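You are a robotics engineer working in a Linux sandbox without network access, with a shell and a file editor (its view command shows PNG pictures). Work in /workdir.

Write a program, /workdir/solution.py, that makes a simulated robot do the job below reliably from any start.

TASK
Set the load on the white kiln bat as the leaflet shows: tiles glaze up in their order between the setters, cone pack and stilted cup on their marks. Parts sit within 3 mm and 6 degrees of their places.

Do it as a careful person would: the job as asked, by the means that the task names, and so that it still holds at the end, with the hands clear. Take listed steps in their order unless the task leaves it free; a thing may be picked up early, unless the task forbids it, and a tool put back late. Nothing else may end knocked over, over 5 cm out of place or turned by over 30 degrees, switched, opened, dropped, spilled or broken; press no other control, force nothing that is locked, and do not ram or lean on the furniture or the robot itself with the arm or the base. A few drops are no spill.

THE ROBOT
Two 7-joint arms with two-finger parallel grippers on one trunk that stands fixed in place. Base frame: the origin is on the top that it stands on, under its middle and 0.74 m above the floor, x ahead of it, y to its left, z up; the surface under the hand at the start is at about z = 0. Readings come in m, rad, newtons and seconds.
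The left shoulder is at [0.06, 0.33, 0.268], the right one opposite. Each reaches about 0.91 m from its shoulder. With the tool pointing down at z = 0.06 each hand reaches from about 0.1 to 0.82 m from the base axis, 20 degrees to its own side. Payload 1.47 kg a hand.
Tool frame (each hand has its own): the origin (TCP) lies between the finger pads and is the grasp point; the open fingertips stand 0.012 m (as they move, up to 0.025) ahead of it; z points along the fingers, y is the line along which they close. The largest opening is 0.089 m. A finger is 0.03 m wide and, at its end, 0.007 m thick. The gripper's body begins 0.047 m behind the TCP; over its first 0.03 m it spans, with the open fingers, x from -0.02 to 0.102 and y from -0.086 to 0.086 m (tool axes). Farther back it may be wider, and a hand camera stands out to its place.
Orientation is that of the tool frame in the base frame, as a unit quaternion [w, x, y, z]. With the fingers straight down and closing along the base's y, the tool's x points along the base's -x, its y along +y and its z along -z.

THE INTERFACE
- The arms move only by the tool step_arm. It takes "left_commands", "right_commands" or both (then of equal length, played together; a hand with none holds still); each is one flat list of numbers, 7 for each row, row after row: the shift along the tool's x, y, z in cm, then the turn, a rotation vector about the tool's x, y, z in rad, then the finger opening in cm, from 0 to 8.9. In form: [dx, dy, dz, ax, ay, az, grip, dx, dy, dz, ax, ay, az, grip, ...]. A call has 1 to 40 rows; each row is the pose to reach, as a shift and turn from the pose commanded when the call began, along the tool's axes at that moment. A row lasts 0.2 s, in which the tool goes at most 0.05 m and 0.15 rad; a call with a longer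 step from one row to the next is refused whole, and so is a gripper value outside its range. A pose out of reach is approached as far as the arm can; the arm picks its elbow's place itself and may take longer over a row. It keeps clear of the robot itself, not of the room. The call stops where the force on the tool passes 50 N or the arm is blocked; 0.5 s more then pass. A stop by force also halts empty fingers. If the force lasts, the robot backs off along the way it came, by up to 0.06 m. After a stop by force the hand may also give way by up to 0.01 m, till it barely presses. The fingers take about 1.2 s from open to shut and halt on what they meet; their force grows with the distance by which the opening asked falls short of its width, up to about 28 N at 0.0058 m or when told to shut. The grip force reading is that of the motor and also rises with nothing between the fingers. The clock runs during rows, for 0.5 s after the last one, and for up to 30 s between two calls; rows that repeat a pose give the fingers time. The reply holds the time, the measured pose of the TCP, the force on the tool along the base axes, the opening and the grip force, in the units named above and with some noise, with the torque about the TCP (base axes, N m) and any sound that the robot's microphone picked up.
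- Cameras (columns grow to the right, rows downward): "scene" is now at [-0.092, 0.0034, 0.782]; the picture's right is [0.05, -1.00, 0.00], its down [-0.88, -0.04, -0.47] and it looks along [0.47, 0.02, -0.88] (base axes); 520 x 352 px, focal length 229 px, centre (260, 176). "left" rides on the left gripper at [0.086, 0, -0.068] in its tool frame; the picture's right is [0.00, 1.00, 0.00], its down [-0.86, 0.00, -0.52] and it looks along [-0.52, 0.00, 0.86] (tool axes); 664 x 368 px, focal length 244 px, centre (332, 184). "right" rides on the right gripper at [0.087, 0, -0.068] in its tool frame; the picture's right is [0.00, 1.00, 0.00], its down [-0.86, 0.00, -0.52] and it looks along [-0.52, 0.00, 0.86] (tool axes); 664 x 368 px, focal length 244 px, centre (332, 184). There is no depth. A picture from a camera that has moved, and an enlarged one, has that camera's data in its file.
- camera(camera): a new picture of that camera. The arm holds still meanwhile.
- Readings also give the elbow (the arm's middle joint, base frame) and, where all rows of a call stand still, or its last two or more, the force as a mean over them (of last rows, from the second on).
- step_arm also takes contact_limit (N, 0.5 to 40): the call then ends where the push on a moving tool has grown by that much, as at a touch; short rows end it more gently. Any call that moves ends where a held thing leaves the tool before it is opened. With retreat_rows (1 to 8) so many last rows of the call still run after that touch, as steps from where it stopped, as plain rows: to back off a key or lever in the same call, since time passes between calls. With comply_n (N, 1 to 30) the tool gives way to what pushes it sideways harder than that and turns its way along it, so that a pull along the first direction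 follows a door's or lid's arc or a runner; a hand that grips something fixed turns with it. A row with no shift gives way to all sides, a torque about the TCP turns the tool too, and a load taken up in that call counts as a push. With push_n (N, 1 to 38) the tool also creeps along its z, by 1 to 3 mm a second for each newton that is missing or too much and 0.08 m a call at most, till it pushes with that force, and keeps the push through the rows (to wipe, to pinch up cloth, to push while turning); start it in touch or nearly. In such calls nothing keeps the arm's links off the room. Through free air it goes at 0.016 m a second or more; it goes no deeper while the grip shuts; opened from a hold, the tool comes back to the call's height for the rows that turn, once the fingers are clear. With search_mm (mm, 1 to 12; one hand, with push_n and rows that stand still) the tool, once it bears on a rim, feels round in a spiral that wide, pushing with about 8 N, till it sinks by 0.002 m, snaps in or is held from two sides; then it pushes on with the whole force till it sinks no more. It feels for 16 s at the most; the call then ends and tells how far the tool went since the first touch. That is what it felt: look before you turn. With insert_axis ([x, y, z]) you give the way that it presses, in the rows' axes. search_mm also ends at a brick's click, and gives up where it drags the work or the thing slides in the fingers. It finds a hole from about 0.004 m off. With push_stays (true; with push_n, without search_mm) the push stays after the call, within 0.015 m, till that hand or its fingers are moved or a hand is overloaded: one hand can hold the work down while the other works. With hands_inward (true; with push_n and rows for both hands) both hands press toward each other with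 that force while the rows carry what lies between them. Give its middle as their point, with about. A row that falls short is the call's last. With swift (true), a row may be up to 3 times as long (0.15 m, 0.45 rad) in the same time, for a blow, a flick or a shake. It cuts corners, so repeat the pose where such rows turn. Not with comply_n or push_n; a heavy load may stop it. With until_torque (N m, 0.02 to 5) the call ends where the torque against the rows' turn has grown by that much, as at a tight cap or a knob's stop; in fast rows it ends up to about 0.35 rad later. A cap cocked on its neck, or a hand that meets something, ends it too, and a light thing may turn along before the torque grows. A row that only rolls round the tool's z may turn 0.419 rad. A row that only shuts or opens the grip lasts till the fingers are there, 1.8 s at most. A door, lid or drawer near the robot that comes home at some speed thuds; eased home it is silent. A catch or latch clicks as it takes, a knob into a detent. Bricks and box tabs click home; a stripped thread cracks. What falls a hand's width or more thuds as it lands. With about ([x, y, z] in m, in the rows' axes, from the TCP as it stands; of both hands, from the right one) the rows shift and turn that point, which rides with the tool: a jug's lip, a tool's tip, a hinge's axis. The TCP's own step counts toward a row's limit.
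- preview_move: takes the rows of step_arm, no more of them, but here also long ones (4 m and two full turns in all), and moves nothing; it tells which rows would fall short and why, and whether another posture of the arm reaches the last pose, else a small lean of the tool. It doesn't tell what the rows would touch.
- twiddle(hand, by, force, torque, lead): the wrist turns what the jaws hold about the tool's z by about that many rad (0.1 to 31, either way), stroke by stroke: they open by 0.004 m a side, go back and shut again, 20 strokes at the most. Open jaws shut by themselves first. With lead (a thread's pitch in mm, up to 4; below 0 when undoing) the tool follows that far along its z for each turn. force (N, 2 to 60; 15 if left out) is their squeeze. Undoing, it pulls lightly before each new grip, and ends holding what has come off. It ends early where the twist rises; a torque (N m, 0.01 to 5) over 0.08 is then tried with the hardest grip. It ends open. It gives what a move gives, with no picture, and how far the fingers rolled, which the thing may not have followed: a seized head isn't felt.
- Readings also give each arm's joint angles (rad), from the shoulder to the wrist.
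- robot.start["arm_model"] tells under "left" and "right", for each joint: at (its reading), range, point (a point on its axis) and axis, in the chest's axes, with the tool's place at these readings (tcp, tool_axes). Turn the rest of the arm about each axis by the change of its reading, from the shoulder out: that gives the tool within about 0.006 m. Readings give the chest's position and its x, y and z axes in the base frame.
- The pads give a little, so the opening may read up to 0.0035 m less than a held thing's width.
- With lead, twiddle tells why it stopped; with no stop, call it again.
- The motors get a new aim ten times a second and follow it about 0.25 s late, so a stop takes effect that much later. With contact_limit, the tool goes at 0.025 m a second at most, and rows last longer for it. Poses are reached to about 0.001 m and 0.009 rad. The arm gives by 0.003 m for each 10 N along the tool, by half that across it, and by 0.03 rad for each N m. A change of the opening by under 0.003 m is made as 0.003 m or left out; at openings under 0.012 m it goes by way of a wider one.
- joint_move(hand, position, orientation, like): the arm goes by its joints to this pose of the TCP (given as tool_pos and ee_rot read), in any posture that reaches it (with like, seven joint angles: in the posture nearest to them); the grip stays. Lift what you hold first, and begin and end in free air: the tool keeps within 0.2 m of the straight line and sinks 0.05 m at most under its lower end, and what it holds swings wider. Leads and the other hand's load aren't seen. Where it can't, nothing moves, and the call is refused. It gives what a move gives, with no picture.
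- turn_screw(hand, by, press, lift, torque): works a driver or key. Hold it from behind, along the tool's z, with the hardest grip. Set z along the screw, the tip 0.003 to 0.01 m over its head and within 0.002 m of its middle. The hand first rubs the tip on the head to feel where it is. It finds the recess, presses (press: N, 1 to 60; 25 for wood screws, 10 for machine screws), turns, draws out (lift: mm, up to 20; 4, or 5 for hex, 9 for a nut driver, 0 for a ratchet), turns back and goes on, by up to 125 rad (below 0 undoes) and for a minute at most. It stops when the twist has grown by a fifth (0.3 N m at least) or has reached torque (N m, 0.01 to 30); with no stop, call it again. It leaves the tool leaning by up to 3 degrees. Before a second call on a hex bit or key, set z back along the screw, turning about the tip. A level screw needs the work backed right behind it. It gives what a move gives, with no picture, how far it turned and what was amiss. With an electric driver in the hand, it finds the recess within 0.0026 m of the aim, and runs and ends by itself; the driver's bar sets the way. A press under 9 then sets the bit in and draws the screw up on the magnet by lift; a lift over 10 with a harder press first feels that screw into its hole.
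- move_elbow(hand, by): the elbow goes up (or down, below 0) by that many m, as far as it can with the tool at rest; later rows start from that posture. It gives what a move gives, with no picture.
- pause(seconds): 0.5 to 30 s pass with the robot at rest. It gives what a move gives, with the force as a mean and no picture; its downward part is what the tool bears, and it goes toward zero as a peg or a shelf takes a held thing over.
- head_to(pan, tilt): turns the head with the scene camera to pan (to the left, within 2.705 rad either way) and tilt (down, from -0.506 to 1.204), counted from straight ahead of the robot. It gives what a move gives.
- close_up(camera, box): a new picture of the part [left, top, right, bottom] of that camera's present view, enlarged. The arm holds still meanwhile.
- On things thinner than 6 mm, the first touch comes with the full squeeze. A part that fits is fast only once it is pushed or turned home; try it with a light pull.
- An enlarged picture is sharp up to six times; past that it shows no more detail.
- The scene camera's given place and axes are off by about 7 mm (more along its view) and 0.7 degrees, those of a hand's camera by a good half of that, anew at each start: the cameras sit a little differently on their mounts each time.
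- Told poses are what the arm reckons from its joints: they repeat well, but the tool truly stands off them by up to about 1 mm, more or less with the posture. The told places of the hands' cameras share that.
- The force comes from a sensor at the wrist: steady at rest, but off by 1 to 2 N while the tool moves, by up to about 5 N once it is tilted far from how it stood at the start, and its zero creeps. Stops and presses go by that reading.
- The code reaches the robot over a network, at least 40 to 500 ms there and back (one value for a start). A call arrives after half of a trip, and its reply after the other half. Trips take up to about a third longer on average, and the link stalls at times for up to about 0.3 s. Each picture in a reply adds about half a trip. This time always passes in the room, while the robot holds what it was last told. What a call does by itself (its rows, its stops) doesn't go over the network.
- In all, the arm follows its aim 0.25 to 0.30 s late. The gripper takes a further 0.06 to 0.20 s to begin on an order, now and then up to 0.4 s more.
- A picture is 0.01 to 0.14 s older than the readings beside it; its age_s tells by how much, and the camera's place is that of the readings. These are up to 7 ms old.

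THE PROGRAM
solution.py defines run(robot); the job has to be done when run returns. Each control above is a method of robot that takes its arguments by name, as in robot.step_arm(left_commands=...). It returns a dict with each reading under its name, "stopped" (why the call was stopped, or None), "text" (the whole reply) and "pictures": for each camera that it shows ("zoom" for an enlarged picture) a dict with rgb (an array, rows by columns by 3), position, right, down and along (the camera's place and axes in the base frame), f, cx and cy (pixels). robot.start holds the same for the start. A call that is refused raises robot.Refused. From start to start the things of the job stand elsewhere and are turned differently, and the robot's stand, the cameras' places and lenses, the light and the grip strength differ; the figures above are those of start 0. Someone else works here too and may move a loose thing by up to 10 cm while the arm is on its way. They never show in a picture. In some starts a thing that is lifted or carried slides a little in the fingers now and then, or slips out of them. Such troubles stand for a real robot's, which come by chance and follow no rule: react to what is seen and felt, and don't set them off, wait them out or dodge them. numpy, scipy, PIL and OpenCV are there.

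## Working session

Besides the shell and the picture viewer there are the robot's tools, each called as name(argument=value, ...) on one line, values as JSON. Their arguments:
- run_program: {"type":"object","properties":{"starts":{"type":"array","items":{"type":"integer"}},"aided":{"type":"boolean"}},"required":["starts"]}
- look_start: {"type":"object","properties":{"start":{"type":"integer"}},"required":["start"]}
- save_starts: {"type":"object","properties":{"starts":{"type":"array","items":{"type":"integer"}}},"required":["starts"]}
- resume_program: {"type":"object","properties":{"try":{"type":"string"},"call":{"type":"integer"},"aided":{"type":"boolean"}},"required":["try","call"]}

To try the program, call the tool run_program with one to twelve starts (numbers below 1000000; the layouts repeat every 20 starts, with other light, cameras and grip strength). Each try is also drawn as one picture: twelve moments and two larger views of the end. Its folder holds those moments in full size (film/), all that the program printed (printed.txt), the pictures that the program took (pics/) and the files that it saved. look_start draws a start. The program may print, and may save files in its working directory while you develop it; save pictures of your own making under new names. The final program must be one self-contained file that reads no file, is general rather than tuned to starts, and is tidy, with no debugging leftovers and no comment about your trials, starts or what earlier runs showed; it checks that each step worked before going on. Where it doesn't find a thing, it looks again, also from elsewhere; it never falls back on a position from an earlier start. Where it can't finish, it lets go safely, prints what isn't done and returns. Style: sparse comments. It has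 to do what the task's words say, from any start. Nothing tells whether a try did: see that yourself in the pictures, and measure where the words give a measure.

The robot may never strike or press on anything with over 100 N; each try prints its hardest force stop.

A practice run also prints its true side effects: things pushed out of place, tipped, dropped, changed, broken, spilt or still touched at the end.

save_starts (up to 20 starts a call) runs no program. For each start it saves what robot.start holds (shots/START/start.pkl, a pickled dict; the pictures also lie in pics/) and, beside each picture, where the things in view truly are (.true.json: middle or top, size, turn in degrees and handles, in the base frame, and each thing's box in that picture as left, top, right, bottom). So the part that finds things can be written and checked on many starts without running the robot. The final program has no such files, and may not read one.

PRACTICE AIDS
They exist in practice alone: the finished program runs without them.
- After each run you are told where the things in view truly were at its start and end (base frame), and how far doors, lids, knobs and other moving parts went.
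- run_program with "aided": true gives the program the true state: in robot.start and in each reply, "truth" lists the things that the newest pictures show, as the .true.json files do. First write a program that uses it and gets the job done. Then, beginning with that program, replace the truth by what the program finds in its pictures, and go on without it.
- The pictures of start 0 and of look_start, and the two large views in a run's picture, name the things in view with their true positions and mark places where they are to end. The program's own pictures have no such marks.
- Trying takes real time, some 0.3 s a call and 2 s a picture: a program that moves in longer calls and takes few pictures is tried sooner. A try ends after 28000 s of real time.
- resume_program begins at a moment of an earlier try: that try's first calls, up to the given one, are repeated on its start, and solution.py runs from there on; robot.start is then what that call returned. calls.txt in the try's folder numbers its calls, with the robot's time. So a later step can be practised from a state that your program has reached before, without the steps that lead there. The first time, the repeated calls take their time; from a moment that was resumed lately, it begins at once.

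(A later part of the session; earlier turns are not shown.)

```bash
cd /workdir; sed -n 1,400p dev/p5_job.py
```

```text
# ---------------------------------------------------------------- the job

HOVER = 35 * MM
SURE = 0.5
ASLANT = 4 * DEG
TOLERANCE = 1.8 * MM, 3.5 * DEG
LAST_TOLERANCE = 2.6 * MM, 5 * DEG

# One end of a transfer: the part's pose, its symmetric turn there, and how the hand stands at it.
Station = namedtuple('Station', 'pose turn tool opening cost')
Plan = namedtuple('Plan', 'cost arm grasp pick put')


class Mishap(Exception):
    """Something went wrong that another attempt may put right."""


class Stuck(Exception):
    """The job cannot go on."""


class Thing:
    def __init__(self, part, pose):
        self.part, self.pose = part, pose
        self.seat = None  # its pose on the bat, once it is set

    @property
    def boxes(self):
        return posed(self.pose, self.part.boxes)

    @property
    def corners(self):
        return apply(self.pose, self.part.corners)

    @property
    def bounds(self):
        upright = levelled(self.pose)
        P = apply(inv(upright) @ self.pose, self.part.cloud) / MM
        return posed(upright, [box(*np.c_[P.min(0), P.max(0)].ravel())])[0]


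class Grasp:
    """The tool's pose in the part's frame, and how the part can slide between the pads."""

    def __init__(self, part, heading, lean, shift, lift):
        endwise = abs(np.sin(heading)) > 0.5
        axes = [1, 0, 2, 4, 3, 5] if endwise else slice(None)
        self.width = np.ptp(part.cloud[:, 0]) if endwise else part.width
        self.slide, self.sag = GRIPPED[axes], SAGGED[axes]
        tip = hand_pose(shift + 16 * MM * np.sin(lean), 0, lift + 15 * MM * abs(np.sin(lean)), 0, lean)
        self.pose = flat(*part.hold, heading) @ tip @ frame((0, 0, -tip_reach(self.width)))
        self.cost = abs(shift) / (4 * MM) + lift / MM + endwise


class Load:
    """A thing in a hand. The grip is the tool's measured pose in the thing's frame."""

    def __init__(self, thing, plan):
        self.thing, self.part, self.origin = thing, thing.part, thing.pose
        self.arm, self.grasp = plan.arm, plan.grasp
        self.grip, self.bias = plan.grasp.pose, np.eye(4)

    @property
    def pose(self):
        return self.arm.pose @ inv(self.grip)


class Step:
    def __init__(self, part, x, y, z):
        self.part, self.place = part, flat(x * MM, y * MM, z)
        self.thing, self.misses = None, 0

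    @property
    def done(self):
        return self.thing is not None and self.thing.seat is not None

    def error(self, seat):
        """Distance and angle by which this pose on the bat misses the place."""
        off = inv(self.place) @ seat
        return norm(off[:3, 3]), self.part.turn(off)

    def accepts(self, seat):
        return np.less(self.error(seat), LAST_TOLERANCE if self.done or self.misses > 1 else TOLERANCE).all()


def steps_for(order):
    steps = []
    for tier, glaze in enumerate(order):
        if tier:
            steps.append(Step(SETTER, STACK_X, 0, (tier - 1) * TIER))
        steps.append(Step(TILES[glaze], STACK_X, 0, tier * TIER))
    return steps + [Step(CONES, *CONES_AT, 0), Step(STILT, *CUP_AT, 0), Step(CUP, *CUP_AT, STILT_HEIGHT)]


@functools.lru_cache(None)
def grasps(part, wide=False):
    """The usual grasps, or the wide choice for a part that has fallen over or is hemmed in."""
    steepest = 0 if part is STILT else 1.05 if wide else 0.45 if part is SETTER else 0.25
    leans = [lean for lean in (0, 0.25, -0.25, 0.45, -0.45, 0.75, -0.75, 1.05, -1.05) if abs(lean) <= steepest]
    headings = (0, 180, 90, -90) if wide and part is CONES else (0, 180) if part.fold % 2 else (0,)
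    shifts = (0, 8, -8) if wide and part not in (STILT, CUP) else (0,)
    choice = [Grasp(part, heading * DEG, lean, shift * MM, lift * MM)
              for heading, lean, shift, lift in itertools.product(headings, leans, shifts, (0, 3.5)[:1 + wide])]
    return [g for g in choice if clearance(apply(g.pose, hand_cloud(g.width + 9 * MM)), part.boxes) > MM]


def standoff(part):
    return max(0.06, part.height + 0.015)


def strain(arm, T):
    """How awkward this pose is for the arm."""
    r = arm.polar(T @ frame((0, 0, -0.27)))[0]
    wrist = abs(arm.polar(T)[2])
    if not 0.16 < r < 0.70 or wrist > WRIST:
        return np.inf
    return (max(0.25 - r, 0) / 0.025) ** 2 + (max(r - 0.55, 0) / 0.08) ** 2 + (max(wrist - 2.0, 0) / 0.5) ** 2


class Job:
    def __init__(self, robot):
        self.robot = robot
        self.scene = Camera(robot, 'scene')
        self.arms = [Arm(robot, 'left'), Arm(robot, 'right')]
        self.bat = self.leaflet = self.load = None
        self.things, self.steps = [], []
        self.vacated = []  # places on the board from which parts were taken
        self.setbacks = []  # (arm, tool pose, cost) of what did not work in this step
        self.last_seen = {}  # of the parts that went missing
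        self.doubtful = False  # what is set has to be looked over

    # ------------------------------------------------------------ what is known

    def others(self, thing=None):
        return [t for t in self.things + [self.bat] if t not in (thing, None)]

    def blinds(self, thing):
        """What may hide the thing."""
        return [b for t in self.others(thing) if t is not self.bat and apart(t.pose, thing.pose) < 0.25
                for b in t.boxes]

    def leaflet_boxes(self):
        return [] if self.leaflet is None else posed(self.leaflet, LEAFLET)

    def loose(self, part=None):
        return [t for t in self.things if t.seat is None and part in (None, t.part)]

    def missing(self):
        wanted = [step.part for step in self.steps]
        for thing in self.things:
            wanted.remove(thing.part)
        return wanted

    def heights(self, part):
        """Where the part's origin may lie: on its usual supports, on the bat, on the table or the stack."""
        pins = part.rest[-1] - BOARD_TOP
        tops = [t.pose[2, 3] + TIER for t in self.things if t.part is SETTER and t.seat is not None]
        return list(part.rest) + [z + pins for z in [BAT_TOP, 0] + sorted(tops)[-1:]]

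    def move_bat(self, T):
        self.bat.pose = T
        for thing in self.things:
            if thing.seat is not None:
                thing.pose = T @ thing.seat

    def is_free(self, part, T, but=None):
        """No known thing stands where this one is thought to be."""
        if clearance(apply(T, part.cloud[::7]), self.leaflet_boxes()) < 0:
            return False
        rivals = [t for t in self.others(but) if t.part is part or {t.part, part} == {SETTER, STILT}]
        return all(apart(T, t.pose) > 0.3 * (part.radius + t.part.radius) or T[2, 3] - t.pose[2, 3] > 0.03
                   for t in rivals)

    def is_astray(self, thing):
        """It leans, or lies against something that is set."""
        boxes = [b for t in self.things if t.seat is not None for b in t.boxes]
        return tilt_of(thing.pose) > ASLANT or clearance(apply(thing.pose, thing.part.cloud), boxes) < 5 * MM

    def forget(self, thing):
        self.things.remove(thing)
        self.last_seen[thing.part] = thing.pose
        self.doubtful = True
        for step in self.steps:
            if step.thing is thing:
                step.thing = None

    # ------------------------------------------------------------ moving about

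    def route(self, arm, start, goal, load=None):
        """Poses from start to goal over everything; a load is kept as low as is safe."""
        cloud = hand_cloud(load.grasp.width if load else round(max(arm.opening, arm.gap), 2))[::2]
        margin, step = (12 * MM, 0.016) if load else (25 * MM, 0.03)
        boxes = [t.bounds for t in self.others(load and load.thing)]
        boxes += self.leaflet_boxes() + [box(-2000, 2000, -2000, 2000, 0, RAIL_TOP / MM)]
        path = arm.sweep(start, goal, step)
        if load:
            cloud = np.vstack([cloud, apply(inv(load.grip), load.part.cloud)])
            path = [lifted(T, min(start[2, 3], goal[2, 3]) - T[2, 3]) for T in path[:-1]] + [goal]
        z = np.array([start[2, 3]] + [T[2, 3] + rise_needed(apply(T, cloud), boxes, margin) for T in path])
        z = np.maximum(z, np.maximum(np.r_[z[1:], 0], np.r_[0, z[:-1]]))
        z = np.minimum(np.maximum.accumulate(z), np.maximum.accumulate(z[::-1])[::-1])
        z = (z - 0.018 * abs(np.subtract.outer(*[np.arange(len(z))] * 2))).max(1)
        path = [lifted(T, height - T[2, 3]) for T, height in zip([start] + path, z)]
        return line(start, path[0], step) + path[1:] + line(path[-1], goal, step) + [goal]

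    def travel(self, arm, goal, roughly=False):
        load = self.load if self.load and self.load.arm is arm else None
        stopped = arm.play(self.route(arm, arm.pose, goal, load))
        self.expect(arm, None if roughly and stopped == SHORT else stopped)

    def expect(self, arm, stopped):
        """Raises if the load has gone or the move was cut short."""
        if self.load and self.load.arm.gap < self.load.grasp.width - 5 * MM:
            lost, self.load = self.load, None
            lost.thing.pose = lost.pose
            self.forget(lost.thing)
            raise Mishap(f'the {lost.part.name} slipped out of the fingers')
        if stopped:
            raise Mishap(f'the {arm.name} arm stopped: {stopped[:80]}')

    def park(self, arm):
        if not arm.parked:
            if not arm.cramped:
                self.travel(arm, arm.parking(), roughly=True)
            if arm.cramped:
                arm.unwind()
            arm.raise_elbow()
            arm.parked = True

    def use(self, arm):
        for other in self.arms:
            if other is not arm:
                self.park(other)

    def view_over(self, T, height, turns=(-1.6, 0, 1.6, -2.4, 2.4)):
        """The arm that has brought its camera over the place, at one of these turns of the wrist, or None."""
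        def cost(option):
            rise = rise_needed(apply(option[1], hand_cloud(OPEN)), self.leaflet_boxes(), 0.03)
            return strain(*option) + 3 * option[0].parked + 100 * rise

        arm, pose = min(((arm, hand_pose(*T[:2, 3], height, arm.polar(T)[1] + turn) @ frame((0.01, 0, 0)))
                         for arm in self.arms for turn in turns), key=cost)
        if cost((arm, pose)) > 20:
            return None
        self.use(arm)
        arm.opening = OPEN
        self.travel(arm, pose, roughly=True)
        return arm

    # ------------------------------------------------------------ looking

    def find_bat_and_leaflet(self):
        for head in (None, (0, 0.95), (0.4, 1.05), (-0.4, 1.05)):
            if head:
                self.robot.head_to(pan=head[0], tilt=head[1])
            for rough, _ in search([self.scene.whole()], BAT, BAT_TOP, (0.1, 0.65, -0.55, 0.55), 3):
                if not self.bat:
                    view = self.scene.around(rough[:3, 3] + grid((-170, 170), (-170, 170), (0,)))
                    for T, sure in detect(view, BAT, near(rough, 0.06), BAT.rest, ANY_HEIGHT)[:1]:
                        if sure > SURE:
                            self.bat = Thing(BAT, levelled(T, BAT_TOP))
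            for aside in (0, 0.25, -0.25) if self.bat else ():
                zone = self.bat.pose[:3, 3] + (0, aside, 0) + grid((180, 480), (-300, 300), (0, 220))
                order, self.leaflet = read_leaflet(self.scene.around(zone)) or (None, None)
                if order:
                    return order
        raise Stuck('the leaflet could not be read' if self.bat else 'the kiln bat was not found')

    def sight_bat(self, view, give=LEVEL):
        """The bat's pose as this picture shows it, or None."""
        blinds = self.blinds(self.bat)
        T, quality = fit(view, BAT, self.bat.pose, give, 8 * MM, blinds)
        if quality < 0.7:
            T, quality = best([(T, quality)] + detect(view, BAT, near(T, 0.13), BAT.rest, give, blinds))
        return T if quality > SURE else None

    def calibrate(self, arm):
        """Finds how the hand's camera truly sits, from four views of the bat."""
        self.use(arm)
        shots = []
        for wrist, height, lean in ((1.9, 0.17, 0), (0, 0.2, 0.35), (0, 0.15, 0), (-1.9, 0.16, 0)):
            over = hand_pose(*self.bat.pose[:2, 3], height, arm.polar(self.bat.pose)[1] - arm.side * wrist)
            self.travel(arm, over @ frame((0.1 * lean - 0.035, 0, 0), rot((0, lean, 0))), roughly=True)
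            view = arm.around(self.bat.corners) if shots else arm.whole()
            T = self.sight_bat(view, LOOSE)
            if T is not None:
                shots.append((view, T))
                self.move_bat(levelled(T, BAT_TOP))
        fix, bat, misfit = camera_seat(shots) if len(shots) == 4 else (None, None, np.inf)
        if misfit > 5:
            raise Mishap('the views of the bat do not agree')
        arm.fix = fix
        self.move_bat(levelled(bat, BAT_TOP))
        return True

    def align_scene(self):
        """Corrects the head camera's given place by the bat, which the hands have measured."""
        view = self.scene.around(self.bat.corners)
        for seen, sure in detect(view, BAT, near(self.bat.pose, 0.03), BAT.rest, ANY_HEIGHT)[:1]:
            if sure > SURE and alike(seen, self.bat.pose, 0.04, 3 * DEG):
                shift = self.bat.pose @ inv(seen)
                self.scene.fix = inv(view.told) @ shift @ view.T
                self.leaflet = levelled(shift @ self.leaflet, 0)

    def outlooks(self):
        """Groups of (picture, area) of the work top, first from the head, then from the hands."""
        middle = self.bat.pose[:3, 3]
        self.clear_hands()
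        windows = [frame(middle + (0.05, aside, 0)) for aside in (-0.27, 0, 0.27)]
        yield [(self.scene.around(apply(W, grid((-200, 200), (-200, 200), (0,)))), near(W, 0.22)) for W in windows]
        for ahead, aside in itertools.product((0.03, 0.14, -0.05), (0.2, -0.2, 0)):
            spot = frame(middle + (ahead, aside, 0))
            arm = self.view_over(spot, 0.24)
            if arm:
                yield [(arm.whole(), near(spot, 0.24))]

    def survey(self):
        """Looks for the parts until all are found or there is nowhere left to look."""
        self.clear_hands()
        self.align_scene()
        for group in self.outlooks():
            for part in dict.fromkeys(self.missing()):
                found = [pair for view, area in group for pair in detect(view, part, area, part.rest, count=4)]
                for T, sure in sorted(found, key=lambda pair: -pair[1]):
                    if sure > SURE and part in self.missing() and self.is_free(part, T):
                        self.things.append(Thing(part, T))
            if not self.missing():
                break
        return True

    def retrace(self, part, spot):
        """Looks round the spot from three sides for a part that may lie anyhow; tells whether it is there."""
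        height = max([0.17] + [t.corners[:, 2].max() + 0.06 for t in self.things])
        arms = (self.view_over(spot, height, turns) for turns in ((-1.9, -1.3), (0, 0.5, -0.5), (1.9, 1.3)))
        views = [arm.whole() for arm in arms if arm]
        if not views:
            return False
        area, is_free = near(spot, 0.15), functools.partial(self.is_free, part)
        blinds = [b for t in self.things for b in t.boxes]
        rough = [T for z in self.heights(part) for T, _ in search(views, part, z, area, 3)]
        T, sure = triangulate(views, part, rough, blinds, is_free)
        if sure < 0.85:
            rough = search_tumbled(views, part, area, (BOARD_TOP, BAT_TOP))
            T, sure = best([(T, sure), triangulate(views, part, rough, blinds, is_free)])
        if sure > 0.73:
            self.things.append(Thing(part, settle(views, part, either_way(part, T), self.heights(part), blinds)[0]))
        return sure > 0.73

    def find_again(self, part, spot):
        """Looks where the part was last seen, then wherever something like it shows."""
        if spot is not None and self.retrace(part, spot):
            return
        for group in self.outlooks():
            hints = [(T, score) for view, area in group for T, score in search([view], part, BAT_TOP, area, 4)
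                     if self.is_free(part, T)]
            if hints and self.retrace(part, best(hints)[0]):
                return

    def refresh(self, view, things):
        """Follows those of the things that the picture shows elsewhere."""
        for thing in things:
            part, was = thing.part, thing.pose
            if not view.shows(view.project(was[:3, 3]), 10) or view.pixel(was) > 1.5 * MM or tilt_of(was) > ASLANT:
                continue
            blinds = self.blinds(thing)
            T, quality = fit(view, part, was, reach=8 * MM, blinds=blinds)
            if quality < 0.7:
                moved = [(P, sure) for P, sure in detect(view, part, near(was, 0.13), part.rest, blinds=blinds)
                         if self.is_free(part, P, thing) and (apart(P, was) > 0.02 or part.turn(inv(P) @ was) > 0.1)]
                T, quality = best([(T, quality)] + moved)
            if quality > 0.65 and not alike(T, was, 2 * MM, 3 * DEG):
                thing.pose = T

    def measure(self, arm, thing):
        """Looks closely at the thing from where the hand is; forgets it if it is not there."""
        part, views, blinds = thing.part, [arm.around(thing.corners)], self.blinds(thing)
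        heights = self.heights(part) + ([thing.pose[2, 3]] if apart(thing.pose, self.bat.pose) < 0.1 else [])
        guesses = either_way(part, thing.pose) if thing.seat is None else [thing.pose]
        T, quality = settle(views, part, guesses, heights, blinds)
        if quality < 0.7:
            for rough, _ in detect(views[0], part, near(thing.pose, 0.03), [thing.pose[2, 3]], blinds=blinds)[:1]:
                T, quality = best([(T, quality), settle(views, part, [rough], heights, blinds)])
        if quality < SURE:
            self.forget(thing)
            raise Mishap(f'the {part.name} is not where it was')
        thing.pose = T

    # ------------------------------------------------------------ planning

    def stations(self, thing, poses, grasp):
        """The ways in which this grasp leaves the hand room, with the thing at any of the poses."""
        found = []
        around = [b for t in self.others(thing) for b in t.boxes] + self.leaflet_boxes()
        for pose in poses:
            floor = apply(pose, thing.part.cloud)[:, 2].min() + MM
            boxes = [(B, half) for B, half in around if B[2, 3] + abs(B[2, :3]) @ half > floor]
            for turn in thing.part.turns():
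                tool = pose @ turn @ grasp.pose
                slant = tilt_of(tool @ POINT_DOWN)
                for spare, cost in ((16 * MM, 0), (9 * MM, 3)) if slant < 1.1 else ():
```

```bash
cd /workdir; sed -n 400,760p dev/p5_job.py
```

```text
                for spare, cost in ((16 * MM, 0), (9 * MM, 3)) if slant < 1.1 else ():
                    hand = apply(tool, hand_cloud(grasp.width + spare))
                    room = clearance(hand, boxes) if hand[:, 2].min() > floor else 0
                    if room > 1.5 * MM:
                        cost += (max(10 * MM - room, 0) / (4 * MM)) ** 2 + 6 * slant + 4 * slant ** 3
                        found.append(Station(pose, turn, tool, grasp.width + spare, cost))
                        break
        return found

    def choices(self, thing, start, goals, grasps):
        """The grasps that have room at the start, each with its stations there and at the goals."""
        starts = [(grasp, self.stations(thing, [start], grasp)) for grasp in grasps]
        return [(grasp, picks, self.stations(thing, goals, grasp)) for grasp, picks in starts if picks]

    def effort(self, arm, station):
        setbacks = sum(cost for a, T, cost in self.setbacks if a is arm and alike(T, station.tool, 0.02, 0.15))
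        return station.cost + strain(arm, station.tool) + setbacks

    def easiest(self, choices):
        """The easiest plan among the choices, or None."""
        plans = []
        for (grasp, picks, puts), arm in itertools.product(choices, self.arms):
            ends = [(put, arm.polar(put.tool), self.effort(arm, put)) for put in puts]
            for pick in picks:
                a = arm.polar(pick.tool)
                cost = grasp.cost + self.effort(arm, pick) + 0.5 * arm.parked + 0.3 * abs(a - arm.polar(arm.pose))[2]
                plans += [Plan(cost + more + 0.4 * abs((b - a)[1:].sum()), arm, grasp, pick, put)
                          for put, b, more in ends]
        return min((p for p in plans if p.cost < 45), key=lambda p: p.cost, default=None)

    def reachable_plan(self, thing, choices):
        """The easiest plan whose whole way the arm can follow, or None."""
        for _ in range(24):
            plan = self.easiest(choices)
            if not plan:
                break
            arm, pick, put = plan.arm, plan.pick.tool, plan.put.tool
            self.use(arm)
            arm.opening = plan.pick.opening
            above, hover = lifted(pick, standoff(thing.part)), lifted(put, HOVER)
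            reached = arm.legs_in_reach([self.route(arm, arm.pose, above), line(above, pick, 0.01),
                                         self.route(arm, pick, hover, Load(thing, plan)), line(hover, put, 0.01)])
            if reached == 4:
                return plan
            self.setbacks += [(arm, pick, (20, 20, 3, 0)[reached]), (arm, put, (0, 0, 8, 20)[reached])]
        return None

    def spots(self, thing):
        """Free places on the board and the bat at which the thing could be put down."""
        part, bounds = thing.part, [t.bounds for t in self.others(thing)]
        pins = part.rest[-1] - BOARD_TOP
        places = [levelled(T, BOARD_TOP) for T in self.vacated] + [self.bat.pose @ frame((CUP_AT[0] * MM, 0, 0))]
        if abs(thing.pose[2, 3] - part.rest[-1]) < MM and tilt_of(thing.pose) < DEG:
            places.append(levelled(thing.pose, BOARD_TOP))
        yaws = np.arange(0, 2 * np.pi / (part.fold or 12), np.pi / 4)
        spots = [T @ flat(0, 0, pins, yaw) for T in places for yaw in yaws]
        return [T for T in spots if rise_needed(apply(lifted(T, 12 * MM), part.cloud), bounds, 8 * MM) == 0
                and (apart(T, thing.pose) > 0.02 or part.turn(inv(T) @ thing.pose) > 0.2)]

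    def in_the_way(self, thing, goal):
        cloud = apply(goal, thing.part.cloud)
        return [t for t in self.loose() if t is not thing and clearance(cloud, t.boxes) < 3 * MM]

    # ------------------------------------------------------------ handling

    def approach(self, thing, goals, wide=False):
        """Brings a hand over the thing and finds it exactly; gives the plan, or None if there is none."""
        for _ in range(4):
            plan = self.reachable_plan(thing, self.choices(thing, thing.pose, goals, grasps(thing.part, wide)))
            if not plan:
                return None
            arm, tool = plan.arm, plan.pick.tool
            try:
                self.travel(arm, lifted(tool, standoff(thing.part)))
            except Mishap:
                self.setbacks.append((arm, tool, 10))
                raise
            self.refresh(arm.whole(), self.loose())
            if apart(thing.pose, plan.pick.pose) < 0.03:
                self.measure(arm, thing)
            again = self.easiest(self.choices(thing, thing.pose, [plan.put.pose], [plan.grasp]))
            if again and again.arm is arm and alike(tool, again.pick.tool, 0.015, 0.2):
                return again
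        raise Mishap(f'the {thing.part.name} does not keep still')

    def pick(self, thing, plan):
        arm, part, grasp, tool = plan.arm, thing.part, plan.grasp, plan.pick.tool
        thing.pose = thing.pose @ plan.pick.turn
        level = tilt_of(thing.pose) < DEG
        along_pads = np.array([0, 0, 1]) - tool[:3, 1] * tool[2, 1]
        above = frame(along_pads * (arm.pose[2, 3] - tool[2, 3]) / along_pads[2]) @ tool
        self.setbacks.append((arm, tool, 6))
        arm.opening = plan.pick.opening
        self.expect(arm, arm.play(line(arm.pose, above, 5 * MM) + line(above, tool, 5 * MM) + [tool], contact_limit=5))
        arm.jaws(grasp.width - 8 * MM)
        if abs(arm.gap - grasp.width) > 4 * MM:
            raise Mishap(f'the fingers did not close on the {part.name}')
        view = arm.around(thing.corners)
        T, quality = fit(view, part, thing.pose, LEVEL if level else grasp.slide)
        if quality < 0.35 or apart(T, thing.pose) > 8 * MM:
            raise Mishap(f'the {part.name} does not sit rightly in the fingers')
        self.setbacks.pop()
        on_board = level and abs(T[2, 3] - part.rest[-1]) < MM and part not in TILES.values()
        if on_board and all(apart(T, place) > 0.03 for place in self.vacated):
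            self.vacated.append(T)
        thing.pose = T
        self.load = Load(thing, plan)
        self.load.grip, self.load.bias = inv(T) @ arm.pose, inv(fit(view, part, T, grasp.slide)[0]) @ T
        self.expect(arm, arm.move(lifted(arm.pose, 0.02), 8 * MM))

    def regauge(self):
        """Measures again how the load sits in the fingers, as it may have slid."""
        load = self.load
        arm, part, grasp, T = load.arm, load.part, load.grasp, load.pose
        view = arm.around(apply(T, part.corners))
        free, quality = fit(view, part, T, grasp.slide)
        if quality < 0.7:
            pads = arm.pose @ frame((0, 0, tip_reach(grasp.width) - 8 * MM))
            guesses = [pads @ frame((x, 0, z), rot((0, a, 0))) @ inv(pads) @ T
                       for x in (-6 * MM, 0, 6 * MM) for z in (0, 6 * MM) for a in (-0.2, 0, 0.2)]
            free, quality = best([(free, quality)] + [fit(view, part, guess, grasp.slide) for guess in guesses])
        if quality > 0.4:
            free = free @ load.bias
            sagged, _ = fit(view, part, lifted(T, free[2, 3] - T[2, 3]), grasp.sag)
            load.grip = inv(sagged if alike(sagged, free, 2 * MM, 2 * DEG) else free) @ arm.pose
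        load.thing.pose = load.pose

    def sight_place(self, view, step):
        """Where the step's part has to go, from its support as this picture shows it."""
        below = [s.thing for s in self.steps if s.part is SETTER and s.done and step.place[0, 3] < 0][-1:]
        for support in below:
            T, quality = fit(view, SETTER, support.pose, blinds=self.load.thing.boxes)
            if quality > SURE:
                self.move_bat(levelled(T @ inv(support.seat), BAT_TOP))
                off = inv(support.seat) @ step.place
                shift = np.clip(off[:2, 3], -0.6 * MM, 0.6 * MM)
                turn = np.clip(wrap(yaw_of(off), np.pi), -0.4 * DEG, 0.4 * DEG)
                return T @ flat(*shift, TIER, yaw_of(off) - wrap(yaw_of(off), np.pi) + turn)
        T = self.sight_bat(view)
        if T is None:
            raise Mishap('the bat is not where it was')
        self.move_bat(T)
        return T @ step.place

    def lower(self, goal):
        """Lowers the load till it touches; gives how far above the goal that was."""
        arm, tool = self.load.arm, goal @ self.load.grip
        stopped = arm.move(lifted(tool, 12 * MM), 5 * MM, contact_limit=4)
        height = np.inf
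        for _ in range(1 if stopped else 2):
            self.expect(arm, None)
            stopped = arm.move(lifted(tool, -6 * MM), 2 * MM, contact_limit=3)
            self.expect(arm, None)
            if stopped and stopped != SHORT:
                height = arm.pose[2, 3] - tool[2, 3]
                if height < 1.8 * MM:
                    break
        return height

    def release(self, opening):
        load, self.load = self.load, None
        load.thing.pose = load.pose
        load.arm.jaws(opening)
        self.expect(load.arm, load.arm.rise(standoff(load.part)))

    def put(self, plan, step=None):
        arm, load, goal, turn = plan.arm, self.load, plan.put.pose, plan.put.turn
        for _ in range(7):
            hover = lifted(goal @ turn @ load.grip, HOVER)
            self.travel(arm, hover)
            self.regauge()
            if step:
                goal = self.sight_place(arm.whole(), step)
            if not alike(hover, lifted(goal @ turn @ load.grip, HOVER), 4 * MM, 3 * DEG):
                continue
            if self.lower(goal @ turn) < (1.8 if step else 6) * MM:
                self.release(plan.put.opening)
                load.thing.pose = goal @ turn
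                return
            self.expect(arm, arm.move(lifted(arm.pose, 0.02), 8 * MM))
        self.setbacks.append((arm, plan.put.tool, 6))
        raise Mishap(f'the {load.part.name} does not settle on its place')

    def set_aside(self, thing, spots):
        """Takes the thing to one of the spots; tells whether a hand could."""
        plan = spots and self.approach(thing, spots, wide=True)
        if plan:
            self.pick(thing, plan)
            self.put(plan)
            self.measure(plan.arm, thing)
        return bool(plan)

    def drag(self, thing):
        """Draws a part that no grasp fits off its support with the shut fingertips, or lays it on its back."""
        cloud = apply(thing.pose, thing.part.cloud)
        boxes = [b for t in self.others(thing) for b in t.boxes] + self.leaflet_boxes()
        touch = cloud.mean(0)
        touch[2] = cloud[norm(cloud[:, :2] - touch[:2], axis=1) < 14 * MM, 2].max()
        downhill = np.arctan2(thing.pose[1, 2], thing.pose[0, 2]) + np.pi * (tilt_of(thing.pose) > 75 * DEG)
        options = []
        for aside, heading in itertools.product(np.arange(-3, 5) * np.pi / 4, np.arange(12) * np.pi / 6):
            way = frame(0.03 * np.array([np.cos(downhill + aside), np.sin(downhill + aside), 0]))
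            tool = hand_pose(*touch, heading) @ frame((0, 0, -tip_reach(0)))
            room = min(clearance(apply(T, hand_cloud(0)), boxes) for T in (tool, way @ tool))
            blocked = max(5 * MM - clearance(apply(lifted(way, 6 * MM), cloud), boxes), 0) / MM
            station = Station(thing.pose, way, tool, 0, blocked + 8 * np.sin(tilt_of(thing.pose)) * abs(aside))
            options += [(arm, station) for arm in self.arms if room > 2 * MM]
        arm, station = min(options, key=lambda option: self.effort(*option), default=(None, None))
        if arm and self.effort(arm, station) < 45:
            self.use(arm)
            self.setbacks.append((arm, station.tool, 6))
            arm.opening = 0
            self.travel(arm, lifted(station.tool, 0.03))
            arm.jaws(0)
            arm.move(lifted(station.tool, -0.01), 3 * MM, contact_limit=2.5)
            arm.move(station.turn @ arm.pose, 4 * MM, push_n=3)
            arm.rise(0.05)
        self.forget(thing)
        raise Mishap(f'no hand can take the {thing.part.name} as it lies')

    def make_way(self, thing, goal):
        """Moves what blocks the goal, else the thing itself or a neighbour, so that the step becomes possible."""
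        def gap(other):
            return min(apart(other.pose, thing.pose), apart(other.pose, goal)) - other.part.radius - thing.part.radius

        def helps(other, spot):
            if other is thing:
                return self.easiest(self.choices(thing, spot, [goal], grasps(thing.part)))
            return gap(Thing(other.part, spot)) > 0.05

        neighbours = sorted((t for t in self.loose() if t is not thing and gap(t) < 0.03), key=gap)
        for other in self.in_the_way(thing, goal) or [thing] + neighbours:
            if self.set_aside(other, [spot for spot in self.spots(other) if helps(other, spot)]):
                return
        self.setbacks = []
        self.drag((self.in_the_way(thing, goal) + [thing])[0])

    def inspect(self, arm, steps):
        """Measures the steps' parts on the bat; a step is done only if its part is within the tolerance."""
        view = arm.whole()
        T = self.sight_bat(view)
        if T is not None:
            self.move_bat(T)
        self.refresh(view, [t for t in self.loose() if all(t is not step.thing for step in steps)])
        for step in steps:
            self.measure(arm, step.thing)
            seat = inv(self.bat.pose) @ step.thing.pose
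            step.thing.seat = seat if step.accepts(seat) else None
            if not step.done:
                step.misses += 1
                distance, angle = step.error(seat)
                print(f'The {step.part.name} sits {distance / MM:.1f} mm and {angle / DEG:.1f} degrees off.')

    def attempt(self, step):
        if not self.loose(step.part):
            self.last_seen[step.part] = None
            raise Mishap(f'the {step.part.name} was not found')
        goal = self.bat.pose @ step.place
        thing = step.thing = step.thing or min(self.loose(step.part), key=lambda t: apart(t.pose, goal))
        plan = not self.in_the_way(thing, goal) and self.approach(thing, [goal])
        if not plan:
            self.make_way(thing, goal)
            return
        if not step.accepts(inv(self.bat.pose) @ thing.pose):
            self.pick(thing, plan)
            self.put(plan, step)
        self.inspect(plan.arm, [step])
        plan.arm.raise_elbow()

    def review(self):
        """Clears away what has fallen on the load and checks the set parts that nothing covers."""
        for thing in filter(self.is_astray, self.loose()):
            if not self.set_aside(thing, self.spots(thing)):
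                self.drag(thing)
        uppermost = {tuple(step.place[:2, 3]): step for step in self.steps if step.done}
        arm = uppermost and self.view_over(self.bat.pose @ frame((0.02, 0, 0)), 0.24)
        if arm:
            self.inspect(arm, list(uppermost.values()))
        self.doubtful = False

    def advance(self, steps):
        """Does the next thing that these steps need; tells whether they are all done."""
        for part, spot in list(self.last_seen.items()):
            self.find_again(part, spot)
            del self.last_seen[part]
        if self.doubtful:
            self.review()
        for step in [step for step in steps if not step.done][:1]:
            self.attempt(step)
        return all(step.done for step in steps)

    def put_back(self):
        """Puts the load down where it was taken, or else on a free spot."""
        load = self.load
        fit_origin = apart(load.origin, self.bat.pose) > 0.1 and tilt_of(load.origin) < DEG
        ends = [] if fit_origin else self.stations(load.thing, self.spots(load.thing), load.grasp)
        end = min(ends, key=lambda station: self.effort(load.arm, station), default=None)
        spot = end.pose @ end.turn if end else load.origin
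        self.travel(load.arm, lifted(spot @ load.grip, 0.015), roughly=True)
        self.lower(spot)
        self.release(load.grasp.width + 12 * MM)

    def recover(self):
        """Empties the hand and takes it up, clear of the work."""
        if self.load:
            self.put_back()
        for arm in self.arms:
            if not arm.parked:
                if arm.opening < arm.gap - MM or self.last_seen:
                    arm.jaws(min(arm.gap + 14 * MM, OPEN))
                if arm.pose[2, 3] < 0.2:
                    arm.rise(0.06)
                if arm.cramped:
                    self.park(arm)

    def clear_hands(self):
        if self.load:
            self.put_back()
        for arm in self.arms:
            self.park(arm)
        return True

    def persist(self, name, action, *args):
        """Repeats the action, clearing up after each mishap, until it tells that it is done."""
        self.setbacks, tidy = [], True
        for _ in range(14):
            try:
                if not tidy:
                    self.recover()
                tidy = True
                if action(*args):
                    return
            except (Mishap, self.robot.Refused) as mishap:
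                print(f'At the {name}: {mishap}.')
                tidy = False
        raise Stuck(f'gave up on the {name}')

    def do(self):
        self.persist('start', self.clear_hands)
        self.steps = steps_for(self.find_bat_and_leaflet())
        for arm in self.arms:
            self.persist(f'{arm.name} camera', self.calibrate, arm)
        self.persist('survey', self.survey)
        for count, step in enumerate(self.steps, 1):
            self.persist(step.part.name, self.advance, self.steps[:count])
        self.doubtful = True
        self.persist('last check', self.advance, self.steps)


def run(robot):
    job = Job(robot)
    try:
        job.do()
        print('The load is set.')
    except Stuck as trouble:
        undone = ', '.join(step.part.name for step in job.steps if not step.done)
        print(f'Stopped: {trouble}. Not done: {undone or ("the last check" if job.steps else "the whole load")}.')
    try:
        job.persist('clearing of the hands', job.clear_hands)
    except Stuck as trouble:
        print(f'Stopped: {trouble}.')
```

```bash
cd /workdir; cat dev/brief.sh dev/drops.sh dev/rep.sh; ls runs | tail -20; ls runs/021_start3 | head
```

```text
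#!/bin/bash
# brief.sh RUN FROM TO : log lines between calls, shortened
awk -v a=$2 -v b=$3 '{n=substr($0,2,4)+0; if(n>=a&&n<=b) print}' /workdir/runs/$1/log.txt | grep -vE "${4:-sight_bat|PREVIEW|NEWPOS}" | sed -E -e 's/lag\[[^]]*\]//' -e 's/ +\[[-0-9., ]*\]$//' -e "s/\{'contact_limit': /{/" -e 's/STOP stopped in/STOP/' -e 's/^\[ *([0-9]+) +[0-9.]+\] */\1 /' -e 's/F\[[^]]*\]//' -e 's/ t0\.0\)/)/g' | cut -c1-${5:-150}
#!/bin/bash
cd /workdir; for d in $(ls -d runs/$1_start* | sort -t t -k3 -n); do echo "== $d"; grep -E "< retrace.* t[1-9][0-9]+( |$)|< retrace False|> drag|> make_way|> put_back|\] +! (attempt|review|find_again)|MISS|REFUSED" $d/log.txt | grep -v "slipped" | sed -E -e 's/^\[ *([0-9]+) +[0-9.]+\] */\1 /' -e 's/ t0\.0\)/)/g' -e 's/SEAT[^M]*//' -e 's/\.[0-9]([,) ])/\1/g' -e 's/ cpu.*//' | cut -c1-${2:-130} | head -${3:-14}; done
#!/bin/bash
cd /workdir; for d in $(ls -d runs/$1_start* | sort -t t -k3 -n); do echo "== $d $(grep SEAT $d/log.txt | grep -oE 'err [0-9.]+mm' | cut -c5-7 | tr '\n' ' ')"; grep -E "NEWPOS|PREVIEW|ELBOW|REFUSED|SOUND|\] +! attempt|< lower False|< refresh.*\+[0-9][0-9]|> detour|fell short" $d/log.txt | cut -c1-${2:-170}; done
017_start14
017_start5
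017_start9
018_start1
018_start14
018_start5
018_start9
019_start1
019_start14
019_start17
019_start18
019_start5
019_start9
020_start14
021_start1
021_start17
021_start18
021_start3
021_start5
021_start9
calls.txt
film
film.png
log.txt
pics
printed.txt
rec.pkl
solution.py
```

```bash
cd /workdir; awk -F'[][ ]+' '$2>=505 && $2<=560' runs/021_start3/log.txt | cut -c1-220 | head -90
```

```text
[505 1000.5]     l 10r->(313.3,-81.7,113.6 y-157.3 t0.0) lag[0.6, 0.3, 0.5, 0.2, 0.2, 0.3] gap56.7 F[-0.1, 0.0, 0.2]   
[507 1000.5]     < measure  stilt(315.4,-87.0,28.0 y21.9 t0.0)q1.00,0.99 TRUE[318, -88, 36] y-98.0 t0 
[507 1000.5]   < approach plan(left c2.7 G(0.0,5.5,25.6 y180.0 t0.0) o57,57 (313.4,-81.9,53.6 y-158.1 t0.0)->(274.6,-51.5,53.6 y-31.0 t0.0))  
[508 1005.0]     l 17r->(313.4,-81.9,53.6 y-158.1 t0.0) lag[-0.8, -0.1, 0.1, -0.2, 0.1, 0.1] gap56.7 F[0.2, -0.2, 0.4] {'contact_limit': 5}  [1.7, 0.4, -0.7, 2.2, 0.4, 0.7, -2.0]
[509 1007.2]     l 2r->(314.2,-81.7,53.5 y-158.2 t0.3) lag[0.1, 0.0, 0.1, 0.0, -0.0, 0.0] gap40.9 F[0.1, -0.2, 0.7]   
[511 1009.2]     l 6r->(314.1,-81.7,73.4 y-158.2 t0.3) lag[-0.0, -0.4, 0.1, 0.0, -0.0, 0.0] gap40.9 F[0.0, -0.1, 0.0]   
[511 1009.2]   < pick  q0.85,0.85 grip[-0.2, -0.3, 0.2, -0.2, -0.1, 1.0] bias[0.7, -0.1, -0.6, 0.0, -0.1, 0.1] 
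[512 1016.7]   l 34r->(274.3,-51.5,88.4 y-31.9 t0.3) lag[-0.8, 0.3, 0.1, 0.2, 0.2, -0.1] gap40.9 F[0.0, 0.0, 0.0]   [2.2, 0.3, -1.1, 2.3, 0.4, 0.7, 0.2]
[513 1016.7]   < regauge  q0.59,0.13,0.33,0.25,0.92,0.92,0.33,0.92,0.59,0.31,0.92,0.92, free[3.0, -0.1, -7.5, 0.0, -2.9, 0.3] used[0.0, -0.3, -5.6, -0.0, -0.0, -0.1](276.9,-46.3,57.3 y149.1 t0.3) TRUE[274, -43, 65] y29.0
[514 1016.7]     < sight_bat (302.2,21.4,28.0 y-90.9 t0.0) q0.98 
[514 1016.7]   < sight_place (277.1,-46.2,28.0 y-90.9 t0.0) q0.98 
[515 1020.1]   l 9r->(273.8,-51.1,94.0 y-31.8 t0.3) lag[0.1, -0.4, -0.1, -0.2, -0.3, -0.0] gap40.9 F[0.2, 0.2, 0.1]   
[516 1020.1]   < regauge  q0.93,0.72 free[0.7, -0.1, -0.8, 0.0, -2.6, -0.5] used[0.7, -0.1, -0.8, 0.0, -2.6, -0.5](276.7,-45.4,62.3 y148.6 t2.9) TRUE[275, -43, 71] y29.0 t3 
[517 1020.1]     < sight_bat (302.4,21.3,28.0 y-90.9 t0.0) q0.99 
[517 1020.1]   < sight_place (277.3,-46.3,28.0 y-90.9 t0.0) q0.99 
[518 1022.8]     l 8r->(273.3,-51.0,71.8 y-31.4 t2.7) lag[-0.1, 0.3, -0.5, -0.1, 0.4, -0.0] gap40.9 F[0.2, -0.2, 0.2] {'contact_limit': 4}  
[519 1024.8]     l 13r->(273.3,-51.0,53.8 y-31.4 t2.7) lag[0.8, -0.3, -10.7, -0.1, 0.5, 0.0] gap38.1 F[0.3, 0.6, 1.2] {'contact_limit': 3} STOP stopped in row 7 (left hand): the force on the tool changed by as much as wa
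[520 1026.0]     l 9r->(273.3,-51.0,53.8 y-31.4 t2.7) lag[1.0, 0.8, -10.8, 0.4, 0.2, 0.0] gap38.1 F[-0.3, 0.3, 1.6] {'contact_limit': 3} STOP stopped in row 3 (left hand): the force on the tool changed by as much as was 
[520 1026.0]   < lower 0.0048  
[521 1027.9]   l 6r->(273.4,-51.9,84.6 y-31.4 t2.8) lag[-0.7, -1.1, 0.3, -0.3, -0.4, 0.1] gap38.1 F[0.0, -0.2, 0.2]   
[522 1030.3]   l 9r->(273.3,-51.0,94.8 y-31.4 t2.7) lag[0.6, -0.0, 0.3, 0.3, 0.2, -0.0] gap38.1 F[-0.1, 0.2, -0.2]   
[523 1030.3]   < regauge  q0.51,0.50,0.48,0.45,0.59,0.67,0.67,0.62,0.51,0.53,0.45,0.67, free[1.3, -1.4, -0.1, 0.0, -2.1, 0.2] used[2.4, -1.6, -1.4, 0.0, -2.4, 0.5](276.7,-43.9,61.3 y149.6 t2.3) TRUE[273, -41, 69] y33.0 t
[524 1030.3]     < sight_bat (302.3,21.4,28.0 y-90.9 t0.0) q0.99 
[524 1030.3]   < sight_place (277.2,-46.2,28.0 y-90.9 t0.0) q0.99 
[525 1033.4]     l 8r->(273.2,-52.8,73.2 y-31.8 t5.1) lag[0.2, 0.8, -0.3, -0.2, -0.1, -0.0] gap38.1 F[0.2, 0.0, 0.2] {'contact_limit': 4}  
[526 1035.7]     l 13r->(273.2,-52.8,55.2 y-31.8 t5.1) lag[1.5, -0.6, -8.6, -0.2, -0.1, -0.0] gap38.1 F[0.0, 0.1, 1.1] {'contact_limit': 3} STOP stopped in row 8 (left hand): the force on the tool changed by as much as w
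[527 1037.1]     l 8r->(273.2,-52.8,55.2 y-31.8 t5.1) lag[0.6, 0.2, -8.6, -0.2, -0.1, -0.0] gap38.1 F[-0.1, 0.1, 1.2] {'contact_limit': 3} STOP stopped in row 4 (left hand): the force on the tool changed by as much as wa
[527 1037.1]   < lower 0.0026  
[528 1038.9]   l 6r->(272.9,-52.9,83.8 y-31.8 t5.0) lag[-0.7, -0.4, 0.3, 0.0, -0.0, -0.0] gap38.1 F[0.0, 0.1, 0.0]   
[529 1041.4]   l 9r->(273.2,-52.8,96.2 y-31.8 t5.1) lag[-0.1, 0.2, -0.2, 0.2, 0.3, 0.1] gap38.1 F[-0.1, 0.1, 0.3]   
[530 1041.4]   < regauge  q0.74,0.74 free[0.3, -0.0, 0.5, -0.0, -0.9, 0.6] used[-0.0, -0.1, 0.3, -0.0, 0.0, 0.4](277.3,-46.3,63.5 y149.3 t0.3) TRUE[273, -43, 70] y32.0 t4 
[531 1041.4]     < sight_bat (302.2,21.3,28.0 y-90.9 t0.0) q0.99 
[531 1041.4]   < sight_place (277.1,-46.3,28.0 y-90.9 t0.0) q0.99 
[532 1044.0]     l 8r->(273.0,-52.9,72.9 y-32.2 t5.1) lag[0.4, -0.2, -0.1, -0.1, -0.2, -0.4] gap38.1 F[0.2, 0.2, 0.1] {'contact_limit': 4}  
[533 1046.3]     l 13r->(273.0,-52.9,54.9 y-32.2 t5.1) lag[1.2, 0.1, -8.8, -0.2, -0.1, -0.4] gap38.1 F[0.2, 0.2, 0.8] {'contact_limit': 3} STOP stopped in row 8 (left hand): the force on the tool changed by as much as wa
[534 1047.5]     l 8r->(273.0,-52.9,54.9 y-32.2 t5.1) lag[1.7, 0.2, -8.7, -0.2, -0.1, 0.2] gap38.1 F[0.1, -0.1, 1.0] {'contact_limit': 3} STOP stopped in row 3 (left hand): the force on the tool changed by as much as was
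[534 1047.5]   < lower 0.0028  
[535 1049.3]   l 6r->(273.7,-53.5,83.7 y-32.4 t5.0) lag[-0.5, 0.2, 0.3, 0.0, -0.0, -0.1] gap38.1 F[0.2, 0.0, 0.0]   
[536 1051.8]   l 9r->(273.0,-52.9,95.9 y-32.2 t5.1) lag[-0.4, -0.5, -0.3, 0.2, 0.4, 0.1] gap38.1 F[0.1, 0.1, 0.1]   
[537 1051.8]   < regauge  q0.77,0.71 free[0.6, 0.2, -0.2, -0.0, -1.4, 0.5] used[0.0, 0.2, -0.2, 0.0, -0.0, 0.1](277.2,-45.7,63.1 y149.1 t0.4) TRUE[273, -42, 70] y32.0 t4 
[538 1051.8]     < sight_bat (302.3,21.3,28.0 y-90.9 t0.0) q0.99 
[538 1051.8]   < sight_place (277.2,-46.3,28.0 y-90.9 t0.0) q0.99 
[539 1054.5]     l 8r->(273.1,-52.8,73.1 y-32.3 t5.1) lag[-0.1, 0.6, 0.0, -0.1, -0.1, -0.0] gap38.1 F[0.2, 0.0, 0.2] {'contact_limit': 4}  
[540 1056.6]     l 12r->(273.1,-52.8,55.1 y-32.3 t5.1) lag[1.5, 0.4, -8.8, -0.0, -0.0, -0.0] gap38.1 F[0.6, 0.1, 0.9] {'contact_limit': 3} STOP stopped in row 8 (left hand): the force on the tool changed by as much as wa
[541 1058.0]     l 8r->(273.1,-52.8,55.1 y-32.3 t5.1) lag[1.3, 0.2, -8.7, -0.1, -0.1, -0.0] gap38.1 F[0.3, 0.5, 1.2] {'contact_limit': 3} STOP stopped in row 4 (left hand): the force on the tool changed by as much as was
[541 1058.0]   < lower 0.0028  
[542 1059.8]   l 6r->(273.5,-53.2,83.9 y-32.3 t5.0) lag[-0.5, 0.0, 0.1, -0.1, 0.0, -0.0] gap38.1 F[-0.3, 0.1, 0.1]   
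[543 1062.3]   l 9r->(273.1,-52.8,96.1 y-32.3 t5.1) lag[-0.1, -0.2, 0.2, 0.4, 0.1, 0.1] gap38.1 F[-0.2, 0.3, 0.0]   
[544 1062.3]   < regauge  q0.79,0.72 free[0.6, -0.0, -0.2, -0.0, -1.1, 0.5] used[0.0, 0.0, 0.0, 0.0, -0.0, 0.1](277.4,-46.0,62.8 y149.1 t0.4) TRUE[273, -42, 70] y32.0 t4 
[545 1062.3]     < sight_bat (302.2,21.3,28.0 y-90.9 t0.0) q0.99 
[545 1062.3]   < sight_place (277.2,-46.3,28.0 y-90.9 t0.0) q0.99 
[546 1065.0]     l 8r->(273.2,-52.8,73.1 y-32.4 t5.1) lag[0.0, 0.5, -0.3, -0.4, -0.0, -0.1] gap38.1 F[0.4, 0.3, 0.1] {'contact_limit': 4}  
[547 1067.3]     l 13r->(273.2,-52.8,55.1 y-32.4 t5.1) lag[1.2, 0.0, -8.7, 0.0, -0.3, -0.1] gap38.1 F[-0.1, 0.2, 0.8] {'contact_limit': 3} STOP stopped in row 9 (left hand): the force on the tool changed by as much as wa
[548 1068.5]     l 8r->(273.2,-52.8,55.1 y-32.4 t5.1) lag[1.3, 0.1, -8.7, 0.0, -0.3, -0.1] gap38.1 F[-0.1, 0.3, 0.9] {'contact_limit': 3} STOP stopped in row 3 (left hand): the force on the tool changed by as much as was
[548 1068.5]   < lower 0.0028  
[549 1070.3]   l 6r->(273.6,-53.1,83.9 y-32.3 t4.8) lag[-0.7, 0.1, -0.1, 0.0, 0.0, 0.0] gap38.1 F[-0.2, 0.1, 0.0]   
[550 1072.8]   l 9r->(273.2,-52.8,96.1 y-32.4 t5.1) lag[-0.4, -0.6, 0.8, 0.1, 0.4, 0.0] gap38.1 F[0.2, 0.1, 0.2]   
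[551 1072.8]   < regauge  q0.79,0.73 free[0.7, -0.1, -0.3, -0.0, -1.4, 0.5] used[0.0, -0.1, -0.1, 0.0, -0.0, 0.2](277.5,-45.6,62.1 y149.2 t0.4) TRUE[273, -42, 69] y32.0 t3 
[552 1072.8]     < sight_bat (302.2,21.3,28.0 y-90.9 t0.0) q0.98 
[552 1072.8]   < sight_place (277.2,-46.4,28.0 y-90.9 t0.0) q0.98 
[553 1075.5]     l 8r->(273.1,-52.9,73.2 y-32.6 t5.1) lag[0.8, 0.4, -0.5, -0.2, 0.1, -0.2] gap38.1 F[0.4, -0.3, -0.1] {'contact_limit': 4}  
[554 1077.9]     l 13r->(273.1,-52.9,55.2 y-32.6 t5.1) lag[1.2, -0.1, -8.5, 0.2, -0.3, -0.1] gap38.1 F[0.5, 0.2, 0.7] {'contact_limit': 3} STOP stopped in row 9 (left hand): the force on the tool changed by as much as wa
[555 1079.1]     l 8r->(273.1,-52.9,55.2 y-32.6 t5.1) lag[1.1, 0.4, -8.5, 0.1, -0.3, -0.0] gap38.1 F[0.3, 0.3, 1.0] {'contact_limit': 3} STOP stopped in row 3 (left hand): the force on the tool changed by as much as was 
[555 1079.1]   < lower 0.0026  
[556 1081.0]   l 6r->(273.1,-53.4,83.8 y-32.6 t4.8) lag[-0.4, -0.5, 0.4, -0.0, -0.1, -0.1] gap38.1 F[0.0, 0.2, 0.0]   
[556 1081.0] ! attempt Mishap('the stilt does not settle on its place')
[556 1081.0] > recover
[556 1081.0]   > put_back
[557 1088.4]     l 34r->(313.2,-79.9,76.2 y-158.9 t5.1) lag[0.5, -0.1, -0.7, 0.2, -0.3, 0.3] gap38.1 F[-0.3, 0.2, 0.2]   [1.7, 0.4, -0.8, 2.1, 0.5, 0.8, -2.1]
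[558 1089.7]       l 3r->(313.2,-79.9,73.2 y-158.9 t5.1) lag[0.1, -0.2, 0.1, 0.1, 0.2, -0.1] gap38.1 F[0.3, -0.1, -0.1] {'contact_limit': 4}  
[559 1091.9]       l 12r->(313.2,-79.9,55.2 y-158.9 t5.1) lag[0.0, -0.5, -8.2, 0.1, 0.2, -0.1] gap38.1 F[0.0, 0.3, 1.0] {'contact_limit': 3} STOP stopped in row 8 (left hand): the force on the tool changed by as much as 
[560 1093.3]       l 8r->(313.2,-79.9,55.2 y-158.9 t5.1) lag[0.6, -0.5, -8.9, 0.3, 0.2, -0.1] gap28.7 F[-0.2, 0.0, 2.6] {'contact_limit': 3} STOP stopped in row 4 (left hand): the force on the tool changed by as much as 
[560 1093.3]     ! lower Mishap('the stilt slipped out of the fingers')
[560 1093.3]   ! put_back Mishap('the stilt slipped out of the fingers')
[560 1093.3] ! recover Mishap('the stilt slipped out of the fingers')
[560 1093.3] > recover
```

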